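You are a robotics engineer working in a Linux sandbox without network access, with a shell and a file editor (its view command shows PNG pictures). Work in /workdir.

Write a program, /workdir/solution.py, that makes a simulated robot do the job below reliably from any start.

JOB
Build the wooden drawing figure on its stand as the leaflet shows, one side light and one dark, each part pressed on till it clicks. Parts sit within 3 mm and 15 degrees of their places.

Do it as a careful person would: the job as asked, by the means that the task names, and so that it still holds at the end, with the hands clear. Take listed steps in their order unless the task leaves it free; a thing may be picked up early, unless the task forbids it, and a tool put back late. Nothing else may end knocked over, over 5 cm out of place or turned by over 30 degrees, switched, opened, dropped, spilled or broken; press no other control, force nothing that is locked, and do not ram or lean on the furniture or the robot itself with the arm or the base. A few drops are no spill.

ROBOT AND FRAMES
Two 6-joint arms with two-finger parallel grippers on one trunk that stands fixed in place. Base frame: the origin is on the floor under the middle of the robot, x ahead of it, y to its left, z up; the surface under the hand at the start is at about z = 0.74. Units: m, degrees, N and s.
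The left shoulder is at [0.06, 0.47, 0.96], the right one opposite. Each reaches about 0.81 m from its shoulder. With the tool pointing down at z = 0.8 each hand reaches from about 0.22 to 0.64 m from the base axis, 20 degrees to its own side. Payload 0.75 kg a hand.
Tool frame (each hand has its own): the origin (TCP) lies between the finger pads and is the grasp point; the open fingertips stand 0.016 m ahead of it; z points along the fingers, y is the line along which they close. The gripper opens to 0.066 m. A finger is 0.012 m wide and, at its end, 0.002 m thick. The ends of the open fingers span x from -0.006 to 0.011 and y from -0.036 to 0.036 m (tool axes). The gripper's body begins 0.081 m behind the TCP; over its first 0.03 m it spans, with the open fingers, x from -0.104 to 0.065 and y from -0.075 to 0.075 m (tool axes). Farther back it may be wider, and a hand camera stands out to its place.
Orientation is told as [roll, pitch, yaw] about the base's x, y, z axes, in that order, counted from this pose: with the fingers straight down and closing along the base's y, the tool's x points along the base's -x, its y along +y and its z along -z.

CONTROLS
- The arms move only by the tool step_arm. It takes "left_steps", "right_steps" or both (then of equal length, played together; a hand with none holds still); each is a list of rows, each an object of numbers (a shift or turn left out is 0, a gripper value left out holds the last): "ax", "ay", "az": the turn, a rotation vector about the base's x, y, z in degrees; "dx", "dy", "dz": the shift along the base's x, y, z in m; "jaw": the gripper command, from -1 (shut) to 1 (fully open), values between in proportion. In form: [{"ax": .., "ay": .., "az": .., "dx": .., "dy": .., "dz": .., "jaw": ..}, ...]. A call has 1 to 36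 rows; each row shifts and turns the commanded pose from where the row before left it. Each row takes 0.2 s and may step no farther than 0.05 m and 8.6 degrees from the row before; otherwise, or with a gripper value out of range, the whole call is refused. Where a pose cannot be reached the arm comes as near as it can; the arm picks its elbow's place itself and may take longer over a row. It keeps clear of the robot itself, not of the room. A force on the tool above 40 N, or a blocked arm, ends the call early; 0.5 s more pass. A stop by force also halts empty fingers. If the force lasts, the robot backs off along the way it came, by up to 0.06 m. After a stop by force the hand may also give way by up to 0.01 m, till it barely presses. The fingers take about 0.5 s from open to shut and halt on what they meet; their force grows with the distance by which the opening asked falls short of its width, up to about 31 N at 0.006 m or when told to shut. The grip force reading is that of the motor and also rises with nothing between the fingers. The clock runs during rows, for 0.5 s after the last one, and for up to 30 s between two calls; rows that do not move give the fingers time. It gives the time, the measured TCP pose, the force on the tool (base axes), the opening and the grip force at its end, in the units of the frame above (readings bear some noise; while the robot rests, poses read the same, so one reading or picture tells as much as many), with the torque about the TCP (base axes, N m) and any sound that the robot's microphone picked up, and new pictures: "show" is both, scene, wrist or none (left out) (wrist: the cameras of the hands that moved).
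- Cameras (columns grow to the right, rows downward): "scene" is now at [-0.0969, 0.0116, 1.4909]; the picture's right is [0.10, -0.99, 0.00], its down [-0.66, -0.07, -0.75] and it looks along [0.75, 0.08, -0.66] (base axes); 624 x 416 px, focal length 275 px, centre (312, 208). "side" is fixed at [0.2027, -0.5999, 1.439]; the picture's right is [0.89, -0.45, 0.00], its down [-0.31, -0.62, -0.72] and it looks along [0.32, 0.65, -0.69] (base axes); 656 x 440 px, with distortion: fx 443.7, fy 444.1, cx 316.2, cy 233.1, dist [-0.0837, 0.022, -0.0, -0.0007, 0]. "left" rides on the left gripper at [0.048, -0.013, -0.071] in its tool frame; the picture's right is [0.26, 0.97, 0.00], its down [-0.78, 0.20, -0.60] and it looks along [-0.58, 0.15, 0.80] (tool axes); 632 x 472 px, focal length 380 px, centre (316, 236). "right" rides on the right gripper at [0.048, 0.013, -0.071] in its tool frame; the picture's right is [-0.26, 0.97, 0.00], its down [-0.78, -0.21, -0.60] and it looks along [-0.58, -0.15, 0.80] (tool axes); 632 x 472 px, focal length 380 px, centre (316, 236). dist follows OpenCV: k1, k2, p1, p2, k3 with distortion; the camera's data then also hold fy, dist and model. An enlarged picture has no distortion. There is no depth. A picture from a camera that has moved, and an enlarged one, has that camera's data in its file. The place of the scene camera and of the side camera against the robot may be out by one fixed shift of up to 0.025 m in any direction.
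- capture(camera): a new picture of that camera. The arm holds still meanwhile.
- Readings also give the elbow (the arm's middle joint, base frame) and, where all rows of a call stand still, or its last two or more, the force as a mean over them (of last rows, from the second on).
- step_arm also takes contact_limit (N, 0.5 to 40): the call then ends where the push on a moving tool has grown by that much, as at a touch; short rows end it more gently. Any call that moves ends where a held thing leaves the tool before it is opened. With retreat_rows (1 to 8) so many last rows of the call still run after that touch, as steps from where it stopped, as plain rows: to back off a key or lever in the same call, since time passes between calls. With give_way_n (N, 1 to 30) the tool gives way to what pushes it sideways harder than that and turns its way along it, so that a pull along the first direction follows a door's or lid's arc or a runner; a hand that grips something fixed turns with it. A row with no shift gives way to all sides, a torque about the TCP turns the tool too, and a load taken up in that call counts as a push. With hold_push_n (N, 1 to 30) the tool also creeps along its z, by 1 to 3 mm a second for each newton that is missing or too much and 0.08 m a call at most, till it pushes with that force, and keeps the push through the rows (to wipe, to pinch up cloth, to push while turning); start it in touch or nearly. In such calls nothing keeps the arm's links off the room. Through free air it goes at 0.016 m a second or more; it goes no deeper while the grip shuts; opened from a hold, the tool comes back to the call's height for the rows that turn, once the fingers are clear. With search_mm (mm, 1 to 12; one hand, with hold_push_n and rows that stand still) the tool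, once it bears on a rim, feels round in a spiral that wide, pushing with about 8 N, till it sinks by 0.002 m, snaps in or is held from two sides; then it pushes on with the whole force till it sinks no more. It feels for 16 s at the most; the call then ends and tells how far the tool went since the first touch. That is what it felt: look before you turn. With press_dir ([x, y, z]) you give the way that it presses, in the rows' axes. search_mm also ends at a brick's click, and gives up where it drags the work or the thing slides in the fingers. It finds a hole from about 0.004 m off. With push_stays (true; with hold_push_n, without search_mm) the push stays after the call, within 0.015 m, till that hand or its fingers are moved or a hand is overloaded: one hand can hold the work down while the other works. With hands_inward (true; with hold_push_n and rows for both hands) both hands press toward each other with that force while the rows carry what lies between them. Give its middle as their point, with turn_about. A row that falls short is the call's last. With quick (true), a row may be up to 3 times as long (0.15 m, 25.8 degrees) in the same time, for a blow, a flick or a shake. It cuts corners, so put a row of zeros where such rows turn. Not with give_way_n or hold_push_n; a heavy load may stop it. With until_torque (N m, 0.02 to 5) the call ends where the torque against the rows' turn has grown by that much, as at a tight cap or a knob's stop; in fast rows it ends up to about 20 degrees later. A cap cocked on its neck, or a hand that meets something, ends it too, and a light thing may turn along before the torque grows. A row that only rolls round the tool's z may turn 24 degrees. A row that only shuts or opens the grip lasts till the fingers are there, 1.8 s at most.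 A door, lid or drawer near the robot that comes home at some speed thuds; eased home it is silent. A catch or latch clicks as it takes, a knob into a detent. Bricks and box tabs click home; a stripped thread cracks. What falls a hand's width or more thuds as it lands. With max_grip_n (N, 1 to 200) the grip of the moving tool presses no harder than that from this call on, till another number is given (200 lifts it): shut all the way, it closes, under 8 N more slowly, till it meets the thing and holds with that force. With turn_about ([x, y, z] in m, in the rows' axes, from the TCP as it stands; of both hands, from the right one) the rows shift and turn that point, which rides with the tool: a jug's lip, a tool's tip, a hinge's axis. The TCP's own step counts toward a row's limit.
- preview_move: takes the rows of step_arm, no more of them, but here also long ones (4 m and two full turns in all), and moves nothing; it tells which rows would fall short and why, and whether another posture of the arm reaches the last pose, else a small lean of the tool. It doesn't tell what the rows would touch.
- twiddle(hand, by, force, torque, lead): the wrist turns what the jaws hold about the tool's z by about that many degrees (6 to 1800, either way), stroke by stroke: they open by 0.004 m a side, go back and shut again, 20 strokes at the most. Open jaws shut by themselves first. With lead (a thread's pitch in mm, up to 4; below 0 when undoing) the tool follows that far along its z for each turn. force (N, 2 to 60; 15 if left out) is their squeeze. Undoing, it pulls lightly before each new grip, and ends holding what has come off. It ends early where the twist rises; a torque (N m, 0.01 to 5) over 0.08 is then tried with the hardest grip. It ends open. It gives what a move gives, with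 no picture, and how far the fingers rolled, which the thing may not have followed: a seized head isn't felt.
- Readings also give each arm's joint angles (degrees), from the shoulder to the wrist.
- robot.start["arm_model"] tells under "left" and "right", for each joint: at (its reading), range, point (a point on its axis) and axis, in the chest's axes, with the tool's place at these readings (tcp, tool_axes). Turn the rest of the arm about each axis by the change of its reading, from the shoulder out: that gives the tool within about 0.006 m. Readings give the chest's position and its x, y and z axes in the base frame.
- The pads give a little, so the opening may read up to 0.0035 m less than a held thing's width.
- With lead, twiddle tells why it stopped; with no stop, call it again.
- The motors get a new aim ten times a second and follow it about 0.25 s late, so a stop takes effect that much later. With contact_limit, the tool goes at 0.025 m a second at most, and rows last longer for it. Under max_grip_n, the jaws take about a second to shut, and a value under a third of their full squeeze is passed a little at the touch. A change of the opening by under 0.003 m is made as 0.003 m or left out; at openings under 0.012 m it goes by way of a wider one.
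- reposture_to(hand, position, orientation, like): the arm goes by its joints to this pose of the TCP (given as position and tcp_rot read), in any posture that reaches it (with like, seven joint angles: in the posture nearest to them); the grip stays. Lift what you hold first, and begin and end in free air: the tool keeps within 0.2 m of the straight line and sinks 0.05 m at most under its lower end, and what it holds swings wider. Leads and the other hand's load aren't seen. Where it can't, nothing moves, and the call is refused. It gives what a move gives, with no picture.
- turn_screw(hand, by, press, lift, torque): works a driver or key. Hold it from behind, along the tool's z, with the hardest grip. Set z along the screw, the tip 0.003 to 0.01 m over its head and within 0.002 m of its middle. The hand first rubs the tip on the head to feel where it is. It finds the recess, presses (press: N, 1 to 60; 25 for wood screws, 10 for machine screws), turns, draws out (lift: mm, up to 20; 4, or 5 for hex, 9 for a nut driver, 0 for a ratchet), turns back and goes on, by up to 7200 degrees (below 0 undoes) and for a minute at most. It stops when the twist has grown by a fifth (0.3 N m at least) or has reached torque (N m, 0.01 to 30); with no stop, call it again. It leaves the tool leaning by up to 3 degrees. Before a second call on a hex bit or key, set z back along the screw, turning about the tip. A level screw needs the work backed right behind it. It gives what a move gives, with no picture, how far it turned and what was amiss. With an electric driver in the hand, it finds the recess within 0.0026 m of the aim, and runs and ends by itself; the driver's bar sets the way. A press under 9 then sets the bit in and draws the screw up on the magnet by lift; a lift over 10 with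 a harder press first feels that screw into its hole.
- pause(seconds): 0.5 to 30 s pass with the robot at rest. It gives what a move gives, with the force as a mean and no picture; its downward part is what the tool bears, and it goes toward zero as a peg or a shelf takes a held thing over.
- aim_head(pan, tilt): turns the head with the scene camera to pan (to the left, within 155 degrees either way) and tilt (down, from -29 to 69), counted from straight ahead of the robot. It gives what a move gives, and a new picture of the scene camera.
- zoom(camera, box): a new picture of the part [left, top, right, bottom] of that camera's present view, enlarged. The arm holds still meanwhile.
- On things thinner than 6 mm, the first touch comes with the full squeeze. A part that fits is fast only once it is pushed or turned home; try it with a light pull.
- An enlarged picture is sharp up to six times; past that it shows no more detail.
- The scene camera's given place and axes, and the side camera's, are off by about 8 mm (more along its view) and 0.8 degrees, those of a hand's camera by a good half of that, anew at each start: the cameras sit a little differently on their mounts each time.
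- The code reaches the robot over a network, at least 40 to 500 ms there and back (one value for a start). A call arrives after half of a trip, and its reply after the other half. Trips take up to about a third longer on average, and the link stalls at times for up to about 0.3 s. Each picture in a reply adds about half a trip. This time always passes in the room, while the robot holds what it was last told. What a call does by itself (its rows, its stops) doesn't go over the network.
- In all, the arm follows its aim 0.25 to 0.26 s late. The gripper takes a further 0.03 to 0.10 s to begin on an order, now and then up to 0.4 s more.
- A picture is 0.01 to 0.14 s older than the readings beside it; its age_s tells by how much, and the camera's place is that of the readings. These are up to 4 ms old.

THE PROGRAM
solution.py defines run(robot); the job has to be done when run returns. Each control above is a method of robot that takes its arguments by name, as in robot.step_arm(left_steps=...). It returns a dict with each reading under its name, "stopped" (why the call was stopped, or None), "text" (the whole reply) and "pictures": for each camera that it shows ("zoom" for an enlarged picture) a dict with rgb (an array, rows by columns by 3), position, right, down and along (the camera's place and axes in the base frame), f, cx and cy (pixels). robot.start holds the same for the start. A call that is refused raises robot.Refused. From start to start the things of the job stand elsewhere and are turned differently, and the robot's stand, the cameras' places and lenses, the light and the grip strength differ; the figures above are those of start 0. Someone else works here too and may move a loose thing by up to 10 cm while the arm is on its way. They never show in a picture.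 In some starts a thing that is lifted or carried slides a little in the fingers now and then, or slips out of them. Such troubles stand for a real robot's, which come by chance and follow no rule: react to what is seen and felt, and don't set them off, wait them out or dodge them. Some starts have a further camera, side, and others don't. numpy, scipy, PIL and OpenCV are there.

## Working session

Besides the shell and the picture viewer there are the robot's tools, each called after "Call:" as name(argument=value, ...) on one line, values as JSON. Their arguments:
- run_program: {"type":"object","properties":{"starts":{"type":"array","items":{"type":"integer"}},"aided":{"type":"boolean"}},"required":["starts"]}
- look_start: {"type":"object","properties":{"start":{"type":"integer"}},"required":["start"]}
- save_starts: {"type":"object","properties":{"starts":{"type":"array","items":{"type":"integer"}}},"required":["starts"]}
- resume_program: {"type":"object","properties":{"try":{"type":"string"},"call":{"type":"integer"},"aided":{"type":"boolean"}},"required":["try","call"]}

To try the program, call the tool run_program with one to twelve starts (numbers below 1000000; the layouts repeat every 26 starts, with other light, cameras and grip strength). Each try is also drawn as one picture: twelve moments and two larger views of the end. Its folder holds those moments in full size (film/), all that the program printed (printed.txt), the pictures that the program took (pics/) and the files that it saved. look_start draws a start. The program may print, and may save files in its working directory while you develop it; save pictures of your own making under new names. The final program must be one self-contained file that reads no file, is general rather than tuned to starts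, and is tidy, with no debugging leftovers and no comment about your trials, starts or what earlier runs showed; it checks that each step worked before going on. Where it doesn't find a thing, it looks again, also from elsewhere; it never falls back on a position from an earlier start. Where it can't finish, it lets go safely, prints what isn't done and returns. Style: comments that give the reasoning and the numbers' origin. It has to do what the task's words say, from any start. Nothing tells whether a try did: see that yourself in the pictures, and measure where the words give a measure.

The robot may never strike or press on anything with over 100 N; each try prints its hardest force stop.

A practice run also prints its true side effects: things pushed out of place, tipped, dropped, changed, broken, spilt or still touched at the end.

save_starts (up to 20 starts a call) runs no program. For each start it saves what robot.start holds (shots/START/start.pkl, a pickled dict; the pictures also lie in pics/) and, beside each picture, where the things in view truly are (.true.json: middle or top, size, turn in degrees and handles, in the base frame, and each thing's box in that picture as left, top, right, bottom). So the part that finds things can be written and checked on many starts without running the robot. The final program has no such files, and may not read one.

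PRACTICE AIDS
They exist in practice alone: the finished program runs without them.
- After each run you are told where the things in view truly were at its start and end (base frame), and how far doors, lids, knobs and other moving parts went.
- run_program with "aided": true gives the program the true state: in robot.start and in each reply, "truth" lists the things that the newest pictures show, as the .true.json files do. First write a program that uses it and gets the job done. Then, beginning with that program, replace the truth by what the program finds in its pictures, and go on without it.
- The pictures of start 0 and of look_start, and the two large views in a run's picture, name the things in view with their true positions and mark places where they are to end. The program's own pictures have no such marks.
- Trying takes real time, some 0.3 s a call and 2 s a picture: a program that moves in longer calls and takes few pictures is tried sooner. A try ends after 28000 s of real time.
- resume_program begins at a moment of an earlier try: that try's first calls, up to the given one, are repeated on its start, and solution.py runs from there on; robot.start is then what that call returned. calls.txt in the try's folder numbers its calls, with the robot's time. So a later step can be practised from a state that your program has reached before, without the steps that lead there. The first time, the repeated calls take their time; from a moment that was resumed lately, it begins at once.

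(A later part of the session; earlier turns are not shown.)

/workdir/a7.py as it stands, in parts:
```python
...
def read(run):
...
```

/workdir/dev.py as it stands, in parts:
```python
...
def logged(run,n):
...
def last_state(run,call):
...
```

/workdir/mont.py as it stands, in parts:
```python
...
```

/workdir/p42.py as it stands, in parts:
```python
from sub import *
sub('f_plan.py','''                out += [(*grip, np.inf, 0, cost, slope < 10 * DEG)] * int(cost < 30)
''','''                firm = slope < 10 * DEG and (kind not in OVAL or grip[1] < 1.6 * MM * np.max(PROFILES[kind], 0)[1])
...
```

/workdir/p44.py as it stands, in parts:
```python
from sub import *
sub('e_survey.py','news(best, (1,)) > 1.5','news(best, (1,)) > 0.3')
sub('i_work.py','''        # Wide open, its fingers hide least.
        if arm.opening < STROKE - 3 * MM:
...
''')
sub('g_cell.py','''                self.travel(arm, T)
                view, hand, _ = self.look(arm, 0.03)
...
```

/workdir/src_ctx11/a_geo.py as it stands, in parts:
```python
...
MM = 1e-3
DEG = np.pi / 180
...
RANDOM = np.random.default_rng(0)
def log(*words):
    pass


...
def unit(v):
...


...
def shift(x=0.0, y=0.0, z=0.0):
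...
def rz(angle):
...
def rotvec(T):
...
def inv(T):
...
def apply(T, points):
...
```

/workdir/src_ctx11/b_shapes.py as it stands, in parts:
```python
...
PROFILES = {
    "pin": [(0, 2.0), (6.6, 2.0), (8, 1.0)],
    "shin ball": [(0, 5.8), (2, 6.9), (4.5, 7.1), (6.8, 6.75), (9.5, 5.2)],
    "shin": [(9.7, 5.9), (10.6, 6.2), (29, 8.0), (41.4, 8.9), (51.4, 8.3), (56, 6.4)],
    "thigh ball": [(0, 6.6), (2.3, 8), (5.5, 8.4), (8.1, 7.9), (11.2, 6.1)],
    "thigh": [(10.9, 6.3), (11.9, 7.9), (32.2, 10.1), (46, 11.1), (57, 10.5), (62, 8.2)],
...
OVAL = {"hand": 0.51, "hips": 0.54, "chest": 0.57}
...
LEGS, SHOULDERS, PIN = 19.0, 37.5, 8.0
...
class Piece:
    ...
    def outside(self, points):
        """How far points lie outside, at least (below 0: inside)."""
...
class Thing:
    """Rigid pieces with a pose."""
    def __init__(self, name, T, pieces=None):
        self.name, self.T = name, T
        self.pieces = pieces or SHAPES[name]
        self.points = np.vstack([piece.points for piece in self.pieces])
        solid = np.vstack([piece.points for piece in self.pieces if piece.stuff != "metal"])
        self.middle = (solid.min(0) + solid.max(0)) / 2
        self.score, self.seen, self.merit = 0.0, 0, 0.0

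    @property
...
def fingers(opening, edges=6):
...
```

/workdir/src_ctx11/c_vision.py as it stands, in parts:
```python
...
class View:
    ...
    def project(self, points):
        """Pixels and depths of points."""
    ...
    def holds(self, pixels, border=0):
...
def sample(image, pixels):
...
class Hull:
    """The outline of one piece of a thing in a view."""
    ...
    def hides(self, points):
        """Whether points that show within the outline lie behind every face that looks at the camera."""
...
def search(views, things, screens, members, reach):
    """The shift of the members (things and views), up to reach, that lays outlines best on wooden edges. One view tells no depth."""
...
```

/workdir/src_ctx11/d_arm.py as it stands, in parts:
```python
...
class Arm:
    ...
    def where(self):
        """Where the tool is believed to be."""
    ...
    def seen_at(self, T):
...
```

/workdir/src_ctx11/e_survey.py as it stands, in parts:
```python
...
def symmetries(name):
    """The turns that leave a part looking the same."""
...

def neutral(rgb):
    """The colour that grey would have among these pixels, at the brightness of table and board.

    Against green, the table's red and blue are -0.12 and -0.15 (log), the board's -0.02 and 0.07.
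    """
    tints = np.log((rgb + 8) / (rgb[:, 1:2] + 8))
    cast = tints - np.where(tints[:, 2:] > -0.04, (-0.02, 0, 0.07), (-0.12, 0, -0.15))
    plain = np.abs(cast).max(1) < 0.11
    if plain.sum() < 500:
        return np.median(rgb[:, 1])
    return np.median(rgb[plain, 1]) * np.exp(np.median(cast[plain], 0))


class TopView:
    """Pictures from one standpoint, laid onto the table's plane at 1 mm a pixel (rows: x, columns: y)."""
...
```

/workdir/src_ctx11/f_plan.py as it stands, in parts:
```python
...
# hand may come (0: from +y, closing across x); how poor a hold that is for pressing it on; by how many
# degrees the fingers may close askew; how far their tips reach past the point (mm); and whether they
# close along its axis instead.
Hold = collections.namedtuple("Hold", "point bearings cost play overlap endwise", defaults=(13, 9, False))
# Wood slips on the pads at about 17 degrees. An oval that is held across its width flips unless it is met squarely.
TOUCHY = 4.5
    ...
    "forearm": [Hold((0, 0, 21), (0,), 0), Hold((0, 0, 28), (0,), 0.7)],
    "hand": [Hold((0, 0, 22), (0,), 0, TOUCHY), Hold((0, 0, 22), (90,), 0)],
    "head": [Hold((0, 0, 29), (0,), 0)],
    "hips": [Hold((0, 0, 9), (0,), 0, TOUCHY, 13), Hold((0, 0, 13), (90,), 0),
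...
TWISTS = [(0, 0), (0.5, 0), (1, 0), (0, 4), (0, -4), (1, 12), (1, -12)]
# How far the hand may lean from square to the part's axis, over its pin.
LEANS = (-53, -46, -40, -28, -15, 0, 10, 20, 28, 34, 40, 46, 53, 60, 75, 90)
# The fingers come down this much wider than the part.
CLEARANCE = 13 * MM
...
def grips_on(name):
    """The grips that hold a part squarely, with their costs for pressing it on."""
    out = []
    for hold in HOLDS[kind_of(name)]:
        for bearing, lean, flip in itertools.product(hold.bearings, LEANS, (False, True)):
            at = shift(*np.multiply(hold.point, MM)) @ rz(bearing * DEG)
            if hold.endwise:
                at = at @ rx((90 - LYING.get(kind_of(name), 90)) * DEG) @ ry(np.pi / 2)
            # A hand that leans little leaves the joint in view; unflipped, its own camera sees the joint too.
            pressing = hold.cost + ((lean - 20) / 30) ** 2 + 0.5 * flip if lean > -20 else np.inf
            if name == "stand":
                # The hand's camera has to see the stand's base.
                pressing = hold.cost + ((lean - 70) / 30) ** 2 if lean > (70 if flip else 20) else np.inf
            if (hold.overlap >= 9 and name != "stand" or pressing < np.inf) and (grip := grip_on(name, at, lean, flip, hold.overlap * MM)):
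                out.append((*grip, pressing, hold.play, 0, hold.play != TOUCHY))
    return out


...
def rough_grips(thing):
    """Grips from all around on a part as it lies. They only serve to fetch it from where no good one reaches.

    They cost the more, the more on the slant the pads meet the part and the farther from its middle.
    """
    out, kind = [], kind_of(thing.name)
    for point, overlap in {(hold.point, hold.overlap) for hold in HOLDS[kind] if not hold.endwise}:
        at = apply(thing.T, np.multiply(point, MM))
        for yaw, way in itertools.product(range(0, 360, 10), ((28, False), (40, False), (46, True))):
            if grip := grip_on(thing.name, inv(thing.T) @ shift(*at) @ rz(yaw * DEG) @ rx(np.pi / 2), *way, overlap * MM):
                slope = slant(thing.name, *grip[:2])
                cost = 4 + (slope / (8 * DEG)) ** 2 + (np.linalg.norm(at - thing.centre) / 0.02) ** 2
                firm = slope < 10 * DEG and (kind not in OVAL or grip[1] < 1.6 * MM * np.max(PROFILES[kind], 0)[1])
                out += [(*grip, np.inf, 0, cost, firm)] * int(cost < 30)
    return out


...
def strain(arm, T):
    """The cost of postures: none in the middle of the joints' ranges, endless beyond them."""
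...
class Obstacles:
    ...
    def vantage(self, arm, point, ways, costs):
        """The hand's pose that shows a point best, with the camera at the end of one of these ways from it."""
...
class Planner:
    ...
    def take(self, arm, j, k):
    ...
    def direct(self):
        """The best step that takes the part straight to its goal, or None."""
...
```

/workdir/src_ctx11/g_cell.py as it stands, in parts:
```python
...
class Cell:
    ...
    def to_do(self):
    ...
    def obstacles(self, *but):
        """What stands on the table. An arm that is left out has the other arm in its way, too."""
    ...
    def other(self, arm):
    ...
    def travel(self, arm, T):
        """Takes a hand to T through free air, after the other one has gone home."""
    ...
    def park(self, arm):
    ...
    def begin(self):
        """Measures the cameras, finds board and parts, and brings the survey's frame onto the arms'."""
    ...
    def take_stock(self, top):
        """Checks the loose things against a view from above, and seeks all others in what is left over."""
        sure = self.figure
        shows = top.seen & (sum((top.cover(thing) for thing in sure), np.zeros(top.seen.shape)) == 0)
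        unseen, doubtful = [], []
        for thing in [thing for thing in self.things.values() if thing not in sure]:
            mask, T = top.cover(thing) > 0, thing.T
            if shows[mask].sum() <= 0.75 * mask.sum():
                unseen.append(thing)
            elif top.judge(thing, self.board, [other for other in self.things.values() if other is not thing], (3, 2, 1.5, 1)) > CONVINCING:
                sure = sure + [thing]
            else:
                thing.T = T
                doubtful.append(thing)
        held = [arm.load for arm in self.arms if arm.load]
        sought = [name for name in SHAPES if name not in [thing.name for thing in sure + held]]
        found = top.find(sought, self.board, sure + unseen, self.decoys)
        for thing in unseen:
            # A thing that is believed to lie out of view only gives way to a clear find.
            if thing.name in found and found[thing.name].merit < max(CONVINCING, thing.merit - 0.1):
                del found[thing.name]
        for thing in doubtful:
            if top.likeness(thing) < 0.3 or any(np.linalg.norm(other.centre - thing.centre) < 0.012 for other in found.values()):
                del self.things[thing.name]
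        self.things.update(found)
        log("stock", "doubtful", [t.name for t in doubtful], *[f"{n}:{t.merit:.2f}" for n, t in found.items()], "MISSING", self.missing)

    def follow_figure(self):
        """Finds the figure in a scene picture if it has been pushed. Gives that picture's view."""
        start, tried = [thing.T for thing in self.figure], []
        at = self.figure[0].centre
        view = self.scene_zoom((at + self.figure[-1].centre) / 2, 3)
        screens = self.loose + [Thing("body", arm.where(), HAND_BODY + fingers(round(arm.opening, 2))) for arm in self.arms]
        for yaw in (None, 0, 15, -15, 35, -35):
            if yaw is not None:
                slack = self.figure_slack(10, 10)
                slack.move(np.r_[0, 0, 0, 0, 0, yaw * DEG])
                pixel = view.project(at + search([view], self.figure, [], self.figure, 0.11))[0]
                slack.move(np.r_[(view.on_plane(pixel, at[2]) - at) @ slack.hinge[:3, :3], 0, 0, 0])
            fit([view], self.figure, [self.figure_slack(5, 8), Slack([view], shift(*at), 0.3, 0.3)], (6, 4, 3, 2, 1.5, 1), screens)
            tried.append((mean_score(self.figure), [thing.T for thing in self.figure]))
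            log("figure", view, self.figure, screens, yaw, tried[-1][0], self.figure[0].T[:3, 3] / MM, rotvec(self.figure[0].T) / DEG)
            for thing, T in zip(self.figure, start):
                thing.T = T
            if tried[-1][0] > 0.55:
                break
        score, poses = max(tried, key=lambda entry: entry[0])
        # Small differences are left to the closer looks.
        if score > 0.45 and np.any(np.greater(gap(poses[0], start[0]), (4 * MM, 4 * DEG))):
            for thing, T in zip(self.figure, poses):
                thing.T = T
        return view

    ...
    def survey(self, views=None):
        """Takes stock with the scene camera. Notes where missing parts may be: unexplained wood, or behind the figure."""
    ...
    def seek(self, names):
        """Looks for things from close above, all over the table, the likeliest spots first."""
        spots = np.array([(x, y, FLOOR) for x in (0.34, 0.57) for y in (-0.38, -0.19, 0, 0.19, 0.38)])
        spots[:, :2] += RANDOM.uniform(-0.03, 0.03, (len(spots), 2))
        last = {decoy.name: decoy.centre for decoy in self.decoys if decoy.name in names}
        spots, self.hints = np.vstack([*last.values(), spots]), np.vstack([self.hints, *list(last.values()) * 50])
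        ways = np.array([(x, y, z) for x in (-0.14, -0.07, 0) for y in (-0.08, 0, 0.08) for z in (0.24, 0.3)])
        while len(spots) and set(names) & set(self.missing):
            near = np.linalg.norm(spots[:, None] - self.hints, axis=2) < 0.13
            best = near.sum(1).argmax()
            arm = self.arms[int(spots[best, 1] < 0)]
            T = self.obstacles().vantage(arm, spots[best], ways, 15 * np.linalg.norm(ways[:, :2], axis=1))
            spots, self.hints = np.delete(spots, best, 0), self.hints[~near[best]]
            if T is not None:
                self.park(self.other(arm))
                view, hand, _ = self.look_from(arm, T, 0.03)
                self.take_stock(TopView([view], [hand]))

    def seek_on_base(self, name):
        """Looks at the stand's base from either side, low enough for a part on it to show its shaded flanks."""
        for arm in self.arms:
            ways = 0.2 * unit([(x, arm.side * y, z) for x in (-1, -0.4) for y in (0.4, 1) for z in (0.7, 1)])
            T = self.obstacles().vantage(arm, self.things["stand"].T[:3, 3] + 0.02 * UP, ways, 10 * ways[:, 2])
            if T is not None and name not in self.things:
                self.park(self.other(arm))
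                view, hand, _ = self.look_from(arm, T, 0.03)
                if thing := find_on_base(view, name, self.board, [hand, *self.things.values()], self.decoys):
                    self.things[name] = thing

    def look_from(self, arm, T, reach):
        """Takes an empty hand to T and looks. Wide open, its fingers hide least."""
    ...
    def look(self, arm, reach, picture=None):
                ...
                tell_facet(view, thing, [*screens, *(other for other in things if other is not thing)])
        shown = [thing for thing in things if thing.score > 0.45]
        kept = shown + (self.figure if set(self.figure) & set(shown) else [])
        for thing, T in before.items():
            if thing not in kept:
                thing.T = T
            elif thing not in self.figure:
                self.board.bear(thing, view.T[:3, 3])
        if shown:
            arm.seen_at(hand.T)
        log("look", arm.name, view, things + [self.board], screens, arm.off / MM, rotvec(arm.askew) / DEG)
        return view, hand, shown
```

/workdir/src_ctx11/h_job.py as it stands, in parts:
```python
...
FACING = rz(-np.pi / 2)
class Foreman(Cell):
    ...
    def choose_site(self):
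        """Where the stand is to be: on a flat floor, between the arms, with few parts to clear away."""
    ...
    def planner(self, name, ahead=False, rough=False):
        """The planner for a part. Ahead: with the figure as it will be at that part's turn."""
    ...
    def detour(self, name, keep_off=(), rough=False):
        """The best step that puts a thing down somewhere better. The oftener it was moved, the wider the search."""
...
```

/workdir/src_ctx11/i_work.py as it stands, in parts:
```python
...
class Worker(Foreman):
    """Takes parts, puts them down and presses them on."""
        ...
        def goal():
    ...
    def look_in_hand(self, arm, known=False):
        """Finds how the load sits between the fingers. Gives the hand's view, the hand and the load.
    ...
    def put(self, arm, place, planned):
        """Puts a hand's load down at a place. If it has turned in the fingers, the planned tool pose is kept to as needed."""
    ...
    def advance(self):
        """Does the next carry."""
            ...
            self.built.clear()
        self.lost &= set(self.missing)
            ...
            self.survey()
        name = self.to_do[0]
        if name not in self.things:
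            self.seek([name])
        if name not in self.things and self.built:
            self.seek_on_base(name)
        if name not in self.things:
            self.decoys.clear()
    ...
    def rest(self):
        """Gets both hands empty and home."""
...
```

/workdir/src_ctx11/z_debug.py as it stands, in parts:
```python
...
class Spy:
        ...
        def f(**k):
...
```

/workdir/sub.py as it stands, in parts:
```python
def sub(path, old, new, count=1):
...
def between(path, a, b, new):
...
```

```bash
cd /workdir && cat > t29.py <<'EOF'
exec(open('dev.py').read())
import re
def contrast(view, chest, screens):
    ways = unit(unit(view.T[:3,3]-chest.centre) + np.random.default_rng(0).uniform(-.7,.7,(150,3)))
    tints=[]
    for x in (-SHOULDERS,SHOULDERS):
        points = apply(chest.T,np.multiply((x,0,52),MM)) + 11.5*MM*ways
        pixels = view.project(points)[0]
        clear = view.holds(pixels,2)&(sample(view.wood,pixels[None])[0]>.5)
        for hull in [Hull(view,t,p) for t in [chest,*screens] for p in t.pieces]:
            if hull.shows: clear &= ~((hull.outside(pixels)<0)&hull.hides(points))
        tints.append(np.where(clear[:,None],np.log(sample(view.rgb,pixels[None])[0]+8),np.nan))
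    d=tints[0]-tints[1]; d=d[~np.isnan(d[:,0])]
    return (np.median(d,0),len(d)) if len(d)>15 else (np.full(3,np.nan),len(d))
for run in sys.argv[1:]:
    ns=[int(re.search(r' d(\d+)',l)[1]) for l in open(f'runs/{run}/log.txt') if re.search(r' look .* ch:0\.[6-9]',l)]
    out=[]
    for n in ns[::max(1,len(ns)//10)]:
        v,th,sc=logged(run,n); things=[Thing(a,T) for a,T in th if a!='board']; ch=[t for t in things if t.name=='chest'][0]
        d,k=contrast(v,ch,[t for t in things if t is not ch]+[Thing('h',sc[0][1],fingers(.05))])
        out.append('%d:%3.0f/%2.0f/%2.0f(%d)'%(n,100*d[1],100*(d[0]-d[1]),100*(d[0]-d[2]),k))
    print(run[4:],' '.join(out),flush=True)
EOF
export OMP_NUM_THREADS=1; nproc; for r in "037_start8 037_start18" "037_start17 037_start37" "036_start13 036_start3 034_start35" "036_start54 036_start37"; do python3 t29.py $r & done; wait
```

```text
1
start54 1:nan/nan/nan(0) 4:nan/nan/nan(0) 14:nan/nan/nan(0) 53:nan/nan/nan(0) 58:nan/nan/nan(0) 64:nan/nan/nan(0) 166:nan/nan/nan(0) 200:nan/nan/nan(0) 218:nan/nan/nan(1) 276: 51/-9/-0(75)
start8 3:-69/ 6/ 2(104) 4:-69/11/ 5(102) 5:-70/10/ 3(95) 9:-80/ 9/ 2(113) 250:-54/-0/-11(28) 251:nan/nan/nan(0) 252:nan/nan/nan(0) 275:-84/10/-2(74) 294:-86/ 8/-0(70) 329:-72/14/ 7(79)
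start13 2:nan/nan/nan(0) 24:nan/nan/nan(0) 30:nan/nan/nan(1) 104: 41/ 1/ 9(19) 108:nan/nan/nan(0) 247:nan/nan/nan(4) 249:nan/nan/nan(0) 254: 74/-8/ 7(104) 256:107/-16/-4(104) 298: 62/-12/-4(39) 363:nan/nan/nan(0)
start17 2:nan/nan/nan(0) 10:nan/nan/nan(0) 14:nan/nan/nan(0) 16:nan/nan/nan(0) 25:nan/nan/nan(0) 35: 94/-4/ 0(29) 37:nan/nan/nan(8) 206: 77/-6/-1(23) 208:nan/nan/nan(0) 213:nan/nan/nan(0) 215:nan/nan/nan(0) 272: 77/-15/-9(97) 328:nan/nan/nan(1)
start3 2:nan/nan/nan(0) 3: 86/-6/-3(18) 4:nan/nan/nan(0) 5:nan/nan/nan(0) 9:nan/nan/nan(1) 94: 67/-7/-1(37) 97: 81/-23/-10(75) 107:nan/nan/nan(0) 108:nan/nan/nan(0)
start18 1:nan/nan/nan(0) 25:-81/ 6/-5(96) 40:-91/10/ 4(24) 42:nan/nan/nan(0) 53:nan/nan/nan(0) 127:nan/nan/nan(0) 177:-94/ 8/-6(88) 229:nan/nan/nan(0) 248:-78/20/10(19) 250:nan/nan/nan(0) 331:nan/nan/nan(7)
start37 2:nan/nan/nan(0) 3: 77/-10/-2(92) 4:nan/nan/nan(2) 5:nan/nan/nan(0) 20:nan/nan/nan(0) 33:nan/nan/nan(0) 53:nan/nan/nan(0) 54:nan/nan/nan(0) 67:nan/nan/nan(0) 68:nan/nan/nan(0) 117:nan/nan/nan(0) 134:nan/nan/nan(0) 186:nan/nan/nan(0)
start37 2:nan/nan/nan(0) 3:nan/nan/nan(0) 4:nan/nan/nan(0) 5:nan/nan/nan(0) 9:nan/nan/nan(0) 217:nan/nan/nan(0) 218:nan/nan/nan(0) 219:nan/nan/nan(0) 223:nan/nan/nan(4) 224: 82/-9/ 2(111) 225: 98/-14/-9(69) 226:102/-12/-6(66) 253: 72/-8/-1(74) 276: 59/-10/-4(16) 295: 80/-15/-9(100) 317:nan/nan/nan(0) 318:nan/nan/nan(0) 337:nan/nan/nan(0) 378:nan/nan/nan(0)
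start35 2:nan/nan/nan(0) 46: 66/-11/-6(130) 47:nan/nan/nan(0) 48:nan/nan/nan(0) 70:nan/nan/nan(0) 180: 88/-6/-1(16) 181:nan/nan/nan(0) 182:nan/nan/nan(0) 186:nan/nan/nan(3) 187:nan/nan/nan(0) 188:nan/nan/nan(0) 189:nan/nan/nan(0) 216: 65/-8/-3(74) 238:nan/nan/nan(0) 239: 48/-6/ 3(42) 258: 77/-10/-2(45)
```

```bash
cd /workdir && cat > p12a.py <<'EOF'
from sub import *
sub('b_shapes.py', '''        self.score, self.seen, self.merit = 0.0, 0, 0.0
''', '''        # The share of its outline that fits, out of how many points; its merit as a find; and, for the
        # chest, how much paler its light shoulder has looked than its dark one.
        self.score, self.seen, self.merit, self.contrast = 0.0, 0, 0.0, 0.0
''')
sub('e_survey.py', '''def neutral(rgb):''', '''def tell_shoulders(view, chest, screens):
    """Turns the chest round if its dark shoulder is the paler one; its outline is the same either way.

    Like spots on both shoulders are compared: light wood is paler by 0.4 to 1 (log). A shadow may
    mislead one view, so views add up.
    """
    ways = unit(unit(view.T[:3, 3] - chest.centre) + RANDOM.uniform(-0.7, 0.7, (200, 3)))
    points = (apply(chest.T, np.multiply([(-SHOULDERS, 0, 52), (SHOULDERS, 0, 52)], MM))[:, None] + 11.5 * MM * ways).reshape(-1, 3)
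    pixels = view.project(points)[0]
    clear = view.holds(pixels, 2) & (sample(view.wood, pixels[None])[0] > 0.5)
    for hull in [Hull(view, thing, piece) for thing in [chest, *screens] for piece in thing.pieces]:
        if hull.shows:
            clear &= ~((hull.outside(pixels) < 0) & hull.hides(points))
    light, dark = np.log(sample(view.rgb, pixels.reshape(2, -1, 2))[..., 1] + 8)
    pairs = clear.reshape(2, -1).all(0)
    if pairs.sum() > 15:
        chest.contrast += np.median((light - dark)[pairs])
        log("shoulders", pairs.sum(), np.median((light - dark)[pairs]), chest.contrast)
    if chest.contrast < 0:
        chest.T, chest.contrast = chest.T @ rz(np.pi), -chest.contrast


def neutral(rgb):''')
sub('g_cell.py', '''        self.things.update(found)
''', '''        self.things.update(found)
        for view in top.views:
            self.check_shoulders(view, top.screens)
''')
sub('g_cell.py', '''    def follow_figure(self):''', '''    def check_shoulders(self, view, screens):
        chest = self.things.get("chest")
        if chest in self.loose and chest.score > 0.45:
            tell_shoulders(view, chest, [*screens, *(thing for thing in self.things.values() if thing is not chest)])

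    def follow_figure(self):''')
between('g_cell.py', '''        ways = np.array([(x, y, z) for x in (-0.14''', '''    def seek_on_base''', '''        while len(spots) and set(names) & set(self.missing):
            near = np.linalg.norm(spots[:, None] - self.hints, axis=2) < 0.13
            best = near.sum(1).argmax()
            self.look_down(spots[best])
            spots, self.hints = np.delete(spots, best, 0), self.hints[~near[best]]

    def look_down(self, spot):
        """Takes stock from close above a spot."""
        arm = self.arms[int(spot[1] < 0)]
        ways = np.array([(x, y, z) for x in (-0.14, -0.07, 0) for y in (-0.08, 0, 0.08) for z in (0.24, 0.3)])
        T = self.obstacles().vantage(arm, spot, ways, 15 * np.linalg.norm(ways[:, :2], axis=1))
        if T is not None:
            self.park(self.other(arm))
            view, hand, _ = self.look_from(arm, T, 0.03)
            self.take_stock(TopView([view], [hand]))

''')
sub('g_cell.py', '''        if shown:
            arm.seen_at(hand.T)
''', '''        if shown:
            arm.seen_at(hand.T)
        if reach:
            self.check_shoulders(view, screens)
''')
sub('i_work.py', '''        name = self.to_do[0]
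        if name not in self.things:
            self.seek([name])
''', '''        name = self.to_do[0]
        if name == "chest" and name in self.things and self.things[name].contrast < 0.8:
            self.look_down(self.things[name].centre)
        if name not in self.things:
            self.seek([name])
''')
sub('f_plan.py', '''# degrees the fingers may close askew; how far their tips reach past the point (mm); and whether they
# close along its axis instead.
Hold = collections.namedtuple("Hold", "point bearings cost play overlap endwise", defaults=(13, 9, False))
''', '''# degrees the fingers may close askew; how far their tips reach past the point (mm); whether they
# close along its axis instead; and by how many degrees the hand may lean from square to that axis, over the pin.
LEANS = (-53, -46, -40, -28, -15, 0, 10, 20, 28, 34, 40, 46, 53, 60, 75, 90)
Hold = collections.namedtuple("Hold", "point bearings cost play overlap endwise leans", defaults=(13, 9, False, LEANS))
''')
sub('f_plan.py', '''# How far the hand may lean from square to the part's axis, over its pin.
LEANS = (-53, -46, -40, -28, -15, 0, 10, 20, 28, 34, 40, 46, 53, 60, 75, 90)
# The fingers''', '''# The fingers''')
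sub('f_plan.py', '''    "hand": [Hold((0, 0, 22), (0,), 0, TOUCHY), Hold((0, 0, 22), (90,), 0)],
''', '''    # Held across its width, a hand rolls out of the fingers. So it is taken by two of its ball's twelve
    # facets, with the fingers' edge halfway between the ball's girth and the palm.
    "hand": [Hold((0, 0, 22), (90,), 0), *(Hold((0, 0, z), (15, -15), 0, overlap=5, leans=leans) for z, leans in
                                           ((1.5, (-40, -28, -15, 0, 10)), (0, (20, 28)), (-2.5, (34, 40))))],
''')
sub('f_plan.py', '''itertools.product(hold.bearings, LEANS, (False, True))''', '''itertools.product(hold.bearings, hold.leans, (False, True))''')
sub('f_plan.py', '''            if (hold.overlap >= 9 and name != "stand" or pressing < np.inf) and''', '''            if (hold.overlap >= 5 and name != "stand" or pressing < np.inf) and''')
sub('f_plan.py', '''                cost = 4 + (slope / (8 * DEG)) ** 2 + (np.linalg.norm(at - thing.centre) / 0.02) ** 2
                firm = slope < 10 * DEG and (kind not in OVAL or grip[1] < 1.6 * MM * np.max(PROFILES[kind], 0)[1])
''', '''                firm = slope < 10 * DEG and (kind not in OVAL or grip[1] < 1.6 * MM * np.max(PROFILES[kind], 0)[1])
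                cost = 4 + (slope / (8 * DEG)) ** 2 + (np.linalg.norm(at - thing.centre) / 0.02) ** 2 + 8 * (kind == "hand" and not firm)
''')
EOF
cat sub.py; python3 p12a.py && cat > t30.py <<'EOF'
exec(open('dev.py').read())
for g in grips_on('light hand')[::2]:
    print(np.round(g[0][:3,2],2), round(g[1]/MM,1), g[2]/MM, round(g[3],2), end=' | ')
print()
for run in ('037_start37','037_start8','037_start17','037_start18'):
    calls=[int(l.split()[0][1:]) for l in open(f'runs/{run}/log.txt') if 'STEP light hand' in l]
    c=last_state(run,calls[0])
    for t in c.things.values(): t.contrast=0
    for n in ('light hand','dark hand'):
        t0=time.time()
        s=c.planner(n).direct()
        d=c.detour(n)
        f=lambda s: None if s is None else '%s %.1f w%.1f rough%d z%s tw%s'%(s.arm.name,s.cost,s.width/MM,s.rough,(s.goal@s.grip)[:3,2],s.twist)
        print(run,n,c.things[n].centre,'direct',f(s),'detour',f(d),'%.1fs'%(time.time()-t0))
EOF
OMP_NUM_THREADS=1 python3 t30.py
```

```text
def sub(path, old, new, count=1):
    path='/workdir/src/'+path; s=open(path).read()
    assert old in s, (path, old[:70])
    open(path,'w').write(s.replace(old,new,count))
def between(path, a, b, new):
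    path='/workdir/src/'+path; s=open(path).read()
    i=s.index(a); j=s.index(b,i) if b else len(s)
    open(path,'w').write(s[:i]+new+s[j:])
[ 0.6 -0.   0.8] 9.0 9.0 inf | [ 0.69 -0.    0.72] 9.1 9.0 inf | [ 0.77 -0.    0.64] 8.6 9.0 inf | [ 0.88 -0.    0.47] 8.0 9.0 inf | [ 0.97 -0.    0.26] 8.0 9.0 1.36 | [ 1. -0.  0.] 7.9 9.0 0.44 | [ 0.98 -0.   -0.17] 7.9 9.0 0.11 | [ 0.94 -0.   -0.34] 7.9 9.0 0.0 | [ 0.88 -0.   -0.47] 8.0 9.0 0.07 | [ 0.83 -0.   -0.56] 8.1 9.0 0.22 | [ 0.77 -0.   -0.64] 8.1 9.0 0.44 | [ 0.69 -0.   -0.72] 8.2 9.0 0.75 | [ 0.6 -0.  -0.8] 8.2 9.0 1.21 | [ 0.5  -0.   -0.87] 8.3 9.0 1.78 | [ 0.26 -0.   -0.97] 8.4 9.0 3.36 | [ 0. -0. -1.] 8.5 9.0 5.44 | [ 0.2  -0.74  0.64] 12.5 5.0 inf | [ 0.23 -0.85  0.47] 12.5 5.0 inf | [ 0.25 -0.93  0.26] 12.4 5.0 1.36 | [ 0.26 -0.97  0.  ] 12.3 5.0 0.44 | [ 0.25 -0.95 -0.17] 12.3 5.0 0.11 | [-0.2  -0.74  0.64] 12.5 5.0 inf | [-0.23 -0.85  0.47] 12.5 5.0 inf | [-0.25 -0.93  0.26] 12.4 5.0 1.36 | [-0.26 -0.97  0.  ] 12.3 5.0 0.44 | [-0.25 -0.95 -0.17] 12.3 5.0 0.11 | [ 0.24 -0.91 -0.34] 12.1 5.0 0.0 | [ 0.23 -0.85 -0.47] 12.0 5.0 0.07 | [-0.24 -0.91 -0.34] 12.1 5.0 0.0 | [-0.23 -0.85 -0.47] 12.0 5.0 0.07 | [ 0.21 -0.8  -0.56] 11.7 5.0 0.22 | [ 0.2  -0.74 -0.64] 11.6 5.0 0.44 | [-0.21 -0.8  -0.56] 11.7 5.0 0.22 | [-0.2  -0.74 -0.64] 11.6 5.0 0.44 | 
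037_start37 light hand [0.66 0.23 0.75] direct left 10.8 w12.4 rough0 z[ 0.94 -0.24  0.25] tw[0.5 0. ] detour left 8.4 w12.5 rough0 z[ 0.44  0.36 -0.82] tw[0. 0.] 0.7s
037_start37 dark hand [ 0.54 -0.2   0.75] direct right 5.7 w12.4 rough0 z[0.93 0.26 0.25] tw[0. 0.] detour right 9.7 w12.5 rough0 z[-0.2   0.53 -0.82] tw[0. 0.] 0.9s
037_start8 light hand [0.29 0.24 0.75] direct left 7.5 w12.3 rough0 z[ 0.96  0.26 -0.01] tw[0. 0.] detour left 9.0 w12.0 rough0 z[-0.49 -0.39 -0.78] tw[0. 0.] 0.9s
037_start8 dark hand [ 0.58 -0.2   0.75] direct right 19.3 w11.7 rough0 z[ 0.8  -0.21 -0.57] tw[0. 0.] detour right 19.7 w12.0 rough0 z[ 0.49 -0.39 -0.78] tw[ 1. 12.] 1.8s
037_start17 light hand [0.48 0.31 0.75] direct left 10.1 w12.1 rough0 z[ 0.94 -0.01 -0.35] tw[1. 0.] detour left 9.0 w11.7 rough0 z[-0.52 -0.47 -0.72] tw[0. 0.] 0.8s
037_start17 dark hand [ 0.42 -0.31  0.75] direct right 3.9 w12.3 rough0 z[ 0.87  0.49 -0.01] tw[0. 0.] detour right 7.5 w11.7 rough0 z[ 0.67 -0.21 -0.72] tw[0. 0.] 0.7s
037_start18 light hand [0.6  0.31 0.75] direct left 13.0 w12.4 rough0 z[ 0.93 -0.26  0.25] tw[0. 4.] detour left 12.9 w11.7 rough0 z[-0.52 -0.47 -0.72] tw[0.5 0. ] 0.9s
037_start18 dark hand [ 0.41 -0.27  0.75] direct right 7.8 w12.3 rough0 z[ 0.96 -0.27 -0.  ] tw[0. 0.] detour right 8.7 w11.7 rough0 z[-0.52  0.47 -0.72] tw[0. 0.] 0.8s
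```

```bash
cd /workdir && cat > e12.py <<'EOF'
def run(robot):
    import traceback
    c = Worker(Spy(robot))
    try:
        c.begin()
        log('chest', c.things['chest'].T[:3,0], c.things['chest'].contrast)
        c.chosen_site = c.choose_site()
        for name in ('light hand', 'dark hand'):
          try:
            for _ in range(4):
                if name not in c.things: c.seek([name])
                step = c.detour(name)
                log('STEP', name, step.arm.name, step.cost, step.rough, step.twist, step.firm, step.grip[:3,2]*10)
                if c.take(name, step): break
            else: continue
            arm = step.arm
            log('grip', rotvec(inv(step.grip) @ inv(arm.grip)) / DEG)
            for k in range(2):
                c.link('pause', seconds=10); c.look_in_hand(arm); log('grip', rotvec(inv(step.grip) @ inv(arm.grip)) / DEG)
            T = shift(0.36, 0.2 * arm.side, 1.1) @ FACING @ symmetries(name) @ inv(arm.grip)
            T = T[strain(arm, T).argmin()]
            c.travel(arm, T)
            for k in range(2):
                c.look_in_hand(arm); log('grip', rotvec(inv(step.grip) @ inv(arm.grip)) / DEG); c.link('pause', seconds=20)
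            c.put(arm, step.goal, step.goal @ step.grip)
          except Setback as s:
            log('SETBACK', s); c.rest(); c.survey()
    except Exception: print(traceback.format_exc()[-700:])
    print(_CALLS[0], 'calls', int(time.time() - _T0), 's')
EOF
cat build.sh; ./build.sh e12.py
```

```text
#!/bin/sh
# build.sh [extra.py]: development build with the debug hooks
cd /workdir; cat src/[a-z]_*.py $1 > solution.py; python3 -c "import ast;ast.parse(open('solution.py').read())"
```

Call:
run_program(starts=[37,8,17,18])

```text
start 37: the program ran to its end; ended at 259 s after 76 calls; force stops 0; side effects: none; picture: runs/038_start37/film.png
truly, at the start (base frame, m): weighted figure stand middle [0.33, 0.175, 0.826], turned 160.0 degrees; light foot middle [0.63, 0.046, 0.753], turned 2.0 degrees; light shin middle [0.381, 0.303, 0.757], turned -138.0 degrees; light thigh middle [0.516, 0.337, 0.759], turned 176.0 degrees; dark foot middle [0.394, 0.011, 0.758], turned 13.0 degrees; dark shin middle [0.461, -0.155, 0.757], turned 168.0 degrees; dark thigh middle [0.473, -0.229, 0.759], turned -73.0 degrees; hips middle [0.636, 0.132, 0.756], turned 33.0 degrees; chest middle [0.612, -0.041, 0.764], turned 76.0 degrees; head middle [0.577, 0.289, 0.772], turned -89.0 degrees; light upper arm middle [0.466, 0.171, 0.757], turned -117.0 degrees; light forearm middle [0.477, 0.386, 0.746], turned 84.0 degrees; light hand middle [0.653, 0.234, 0.746], turned 129.0 degrees; dark upper arm middle [0.388, -0.142, 0.757], turned 176.0 degrees; dark forearm middle [0.481, -0.078, 0.755], turned -139.0 degrees; dark hand middle [0.537, -0.196, 0.755], turned 148.0 degrees
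truly, at the end (base frame, m): weighted figure stand middle [0.33, 0.175, 0.826], turned 160.0 degrees; light foot middle [0.63, 0.046, 0.753], turned 2.0 degrees; light shin middle [0.381, 0.303, 0.757], turned -138.0 degrees; light thigh middle [0.516, 0.337, 0.759], turned 176.0 degrees; dark foot middle [0.394, 0.011, 0.758], turned 13.0 degrees; dark shin middle [0.461, -0.155, 0.757], turned 168.0 degrees; dark thigh middle [0.473, -0.229, 0.759], turned -73.0 degrees; hips middle [0.636, 0.133, 0.756], turned 33.0 degrees; chest middle [0.612, -0.041, 0.764], turned 76.0 degrees; head middle [0.577, 0.289, 0.772], turned -89.0 degrees; light upper arm middle [0.466, 0.171, 0.757], turned -117.0 degrees; light forearm middle [0.477, 0.386, 0.746], turned 84.0 degrees; light hand middle [0.461, 0.29, 0.755], turned 2.0 degrees; dark upper arm middle [0.388, -0.142, 0.757], turned 176.0 degrees; dark forearm middle [0.481, -0.078, 0.755], turned -139.0 degrees; dark hand middle [0.401, -0.272, 0.746], turned 171.0 degrees
76 calls 419 s

start 8: the program ran to its end; ended at 245 s after 72 calls; force stops 0; side effects: none; picture: runs/038_start8/film.png
truly, at the start (base frame, m): weighted figure stand middle [0.462, -0.03, 0.83], turned -90.0 degrees; light foot middle [0.314, -0.187, 0.757], turned -179.0 degrees; light shin middle [0.299, 0.116, 0.751], turned -129.0 degrees; light thigh middle [0.588, 0.242, 0.755], turned 43.0 degrees; dark foot middle [0.367, -0.14, 0.761], turned -90.0 degrees; dark shin middle [0.473, -0.182, 0.757], turned -74.0 degrees; dark thigh middle [0.539, -0.12, 0.759], turned -72.0 degrees; hips middle [0.581, -0.009, 0.756], turned -107.0 degrees; chest middle [0.307, 0.021, 0.76], turned -159.0 degrees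; head middle [0.527, 0.19, 0.772], turned -90.0 degrees; light upper arm middle [0.443, 0.294, 0.748], turned 34.0 degrees; light forearm middle [0.53, 0.149, 0.755], turned -23.0 degrees; light hand middle [0.29, 0.238, 0.746], turned -171.0 degrees; dark upper arm middle [0.344, -0.105, 0.757], turned -82.0 degrees; dark forearm middle [0.404, -0.186, 0.755], turned 29.0 degrees; dark hand middle [0.576, -0.197, 0.751], turned -104.0 degrees
truly, at the end (base frame, m): weighted figure stand middle [0.462, -0.03, 0.83], turned -90.0 degrees; light foot middle [0.314, -0.187, 0.757], turned -179.0 degrees; light shin middle [0.299, 0.116, 0.751], turned -129.0 degrees; light thigh middle [0.588, 0.242, 0.755], turned 43.0 degrees; dark foot middle [0.367, -0.14, 0.761], turned -90.0 degrees; dark shin middle [0.473, -0.182, 0.757], turned -74.0 degrees; dark thigh middle [0.539, -0.12, 0.759], turned -72.0 degrees; hips middle [0.581, -0.009, 0.756], turned -107.0 degrees; chest middle [0.307, 0.021, 0.76], turned -159.0 degrees; head middle [0.527, 0.19, 0.772], turned -90.0 degrees; light upper arm middle [0.443, 0.294, 0.748], turned 34.0 degrees; light forearm middle [0.53, 0.149, 0.755], turned -23.0 degrees; light hand middle [0.412, 0.185, 0.755], turned 92.0 degrees; dark upper arm middle [0.344, -0.105, 0.757], turned -82.0 degrees; dark forearm middle [0.404, -0.186, 0.755], turned 29.0 degrees; dark hand middle [0.401, -0.251, 0.755], turned 30.0 degrees
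72 calls 386 s

start 17: the program ran to its end; ended at 266 s after 74 calls; force stops 0; side effects: none; picture: runs/038_start17/film.png
truly, at the start (base frame, m): weighted figure stand middle [0.468, 0.033, 0.83], turned -89.0 degrees; light foot middle [0.292, -0.009, 0.749], turned -55.0 degrees; light shin middle [0.292, 0.147, 0.749], turned 78.0 degrees; light thigh middle [0.615, 0.23, 0.75], turned 63.0 degrees; dark foot middle [0.403, -0.085, 0.758], turned 88.0 degrees; dark shin middle [0.413, -0.187, 0.757], turned 98.0 degrees; dark thigh middle [0.348, -0.25, 0.759], turned -71.0 degrees; hips middle [0.594, 0.017, 0.755], turned -123.0 degrees; chest middle [0.63, -0.138, 0.755], turned -78.0 degrees; head middle [0.529, 0.254, 0.772], turned -89.0 degrees; light upper arm middle [0.596, -0.046, 0.751], turned 70.0 degrees; light forearm middle [0.274, 0.288, 0.746], turned 119.0 degrees; light hand middle [0.483, 0.306, 0.755], turned -35.0 degrees; dark upper arm middle [0.369, -0.172, 0.757], turned 104.0 degrees; dark forearm middle [0.379, -0.008, 0.755], turned 68.0 degrees; dark hand middle [0.367, 0.103, 0.755], turned -167.0 degrees
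truly, at the end (base frame, m): weighted figure stand middle [0.468, 0.033, 0.83], turned -89.0 degrees; light foot middle [0.292, -0.009, 0.749], turned -55.0 degrees; light shin middle [0.291, 0.146, 0.748], turned 77.0 degrees; light thigh middle [0.615, 0.23, 0.75], turned 63.0 degrees; dark foot middle [0.403, -0.085, 0.758], turned 88.0 degrees; dark shin middle [0.413, -0.187, 0.757], turned 98.0 degrees; dark thigh middle [0.348, -0.25, 0.759], turned -71.0 degrees; hips middle [0.594, 0.017, 0.755], turned -123.0 degrees; chest middle [0.63, -0.138, 0.755], turned -78.0 degrees; head middle [0.529, 0.254, 0.772], turned -89.0 degrees; light upper arm middle [0.596, -0.046, 0.751], turned 71.0 degrees; light forearm middle [0.274, 0.288, 0.746], turned 119.0 degrees; light hand middle [0.36, 0.173, 0.755], turned 116.0 degrees; dark upper arm middle [0.369, -0.172, 0.757], turned 104.0 degrees; dark forearm middle [0.379, -0.008, 0.755], turned 68.0 degrees; dark hand middle [0.415, -0.31, 0.746], turned 65.0 degrees
74 calls 394 s

start 18: the program ran to its end; ended at 264 s after 74 calls; force stops 0; side effects: none; picture: runs/038_start18/film.png
truly, at the start (base frame, m): weighted figure stand middle [0.533, 0.087, 0.83], turned -2.0 degrees; light foot middle [0.402, 0.402, 0.749], turned 103.0 degrees; light shin middle [0.424, 0.31, 0.757], turned -85.0 degrees; light thigh middle [0.6, 0.248, 0.75], turned -70.0 degrees; dark foot middle [0.332, -0.02, 0.758], turned 53.0 degrees; dark shin middle [0.391, -0.119, 0.757], turned -6.0 degrees; dark thigh middle [0.494, -0.254, 0.754], turned -162.0 degrees; hips middle [0.359, 0.101, 0.764], turned 75.0 degrees; chest middle [0.556, 0.185, 0.764], turned 162.0 degrees; head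 middle [0.527, 0.29, 0.772], turned -90.0 degrees; light upper arm middle [0.623, -0.038, 0.748], turned -160.0 degrees; light forearm middle [0.593, 0.36, 0.746], turned 14.0 degrees; light hand middle [0.599, 0.299, 0.746], turned -11.0 degrees; dark upper arm middle [0.44, -0.061, 0.757], turned -21.0 degrees; dark forearm middle [0.342, -0.112, 0.755], turned 6.0 degrees; dark hand middle [0.56, -0.009, 0.754], turned -79.0 degrees
truly, at the end (base frame, m): weighted figure stand middle [0.533, 0.087, 0.83], turned -2.0 degrees; light foot middle [0.402, 0.402, 0.749], turned 103.0 degrees; light shin middle [0.424, 0.31, 0.757], turned -85.0 degrees; light thigh middle [0.6, 0.248, 0.75], turned -70.0 degrees; dark foot middle [0.332, -0.02, 0.758], turned 53.0 degrees; dark shin middle [0.391, -0.119, 0.757], turned -6.0 degrees; dark thigh middle [0.492, -0.255, 0.753], turned -178.0 degrees; hips middle [0.359, 0.101, 0.764], turned 75.0 degrees; chest middle [0.556, 0.185, 0.764], turned 162.0 degrees; head middle [0.527, 0.29, 0.772], turned -90.0 degrees; light upper arm middle [0.623, -0.038, 0.748], turned -160.0 degrees; light forearm middle [0.593, 0.36, 0.746], turned 14.0 degrees; light hand middle [0.403, 0.196, 0.755], turned 149.0 degrees; dark upper arm middle [0.44, -0.061, 0.757], turned -20.0 degrees; dark forearm middle [0.342, -0.112, 0.755], turned 6.0 degrees; dark hand middle [0.411, -0.258, 0.746], turned 26.0 degrees
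74 calls 389 s
```

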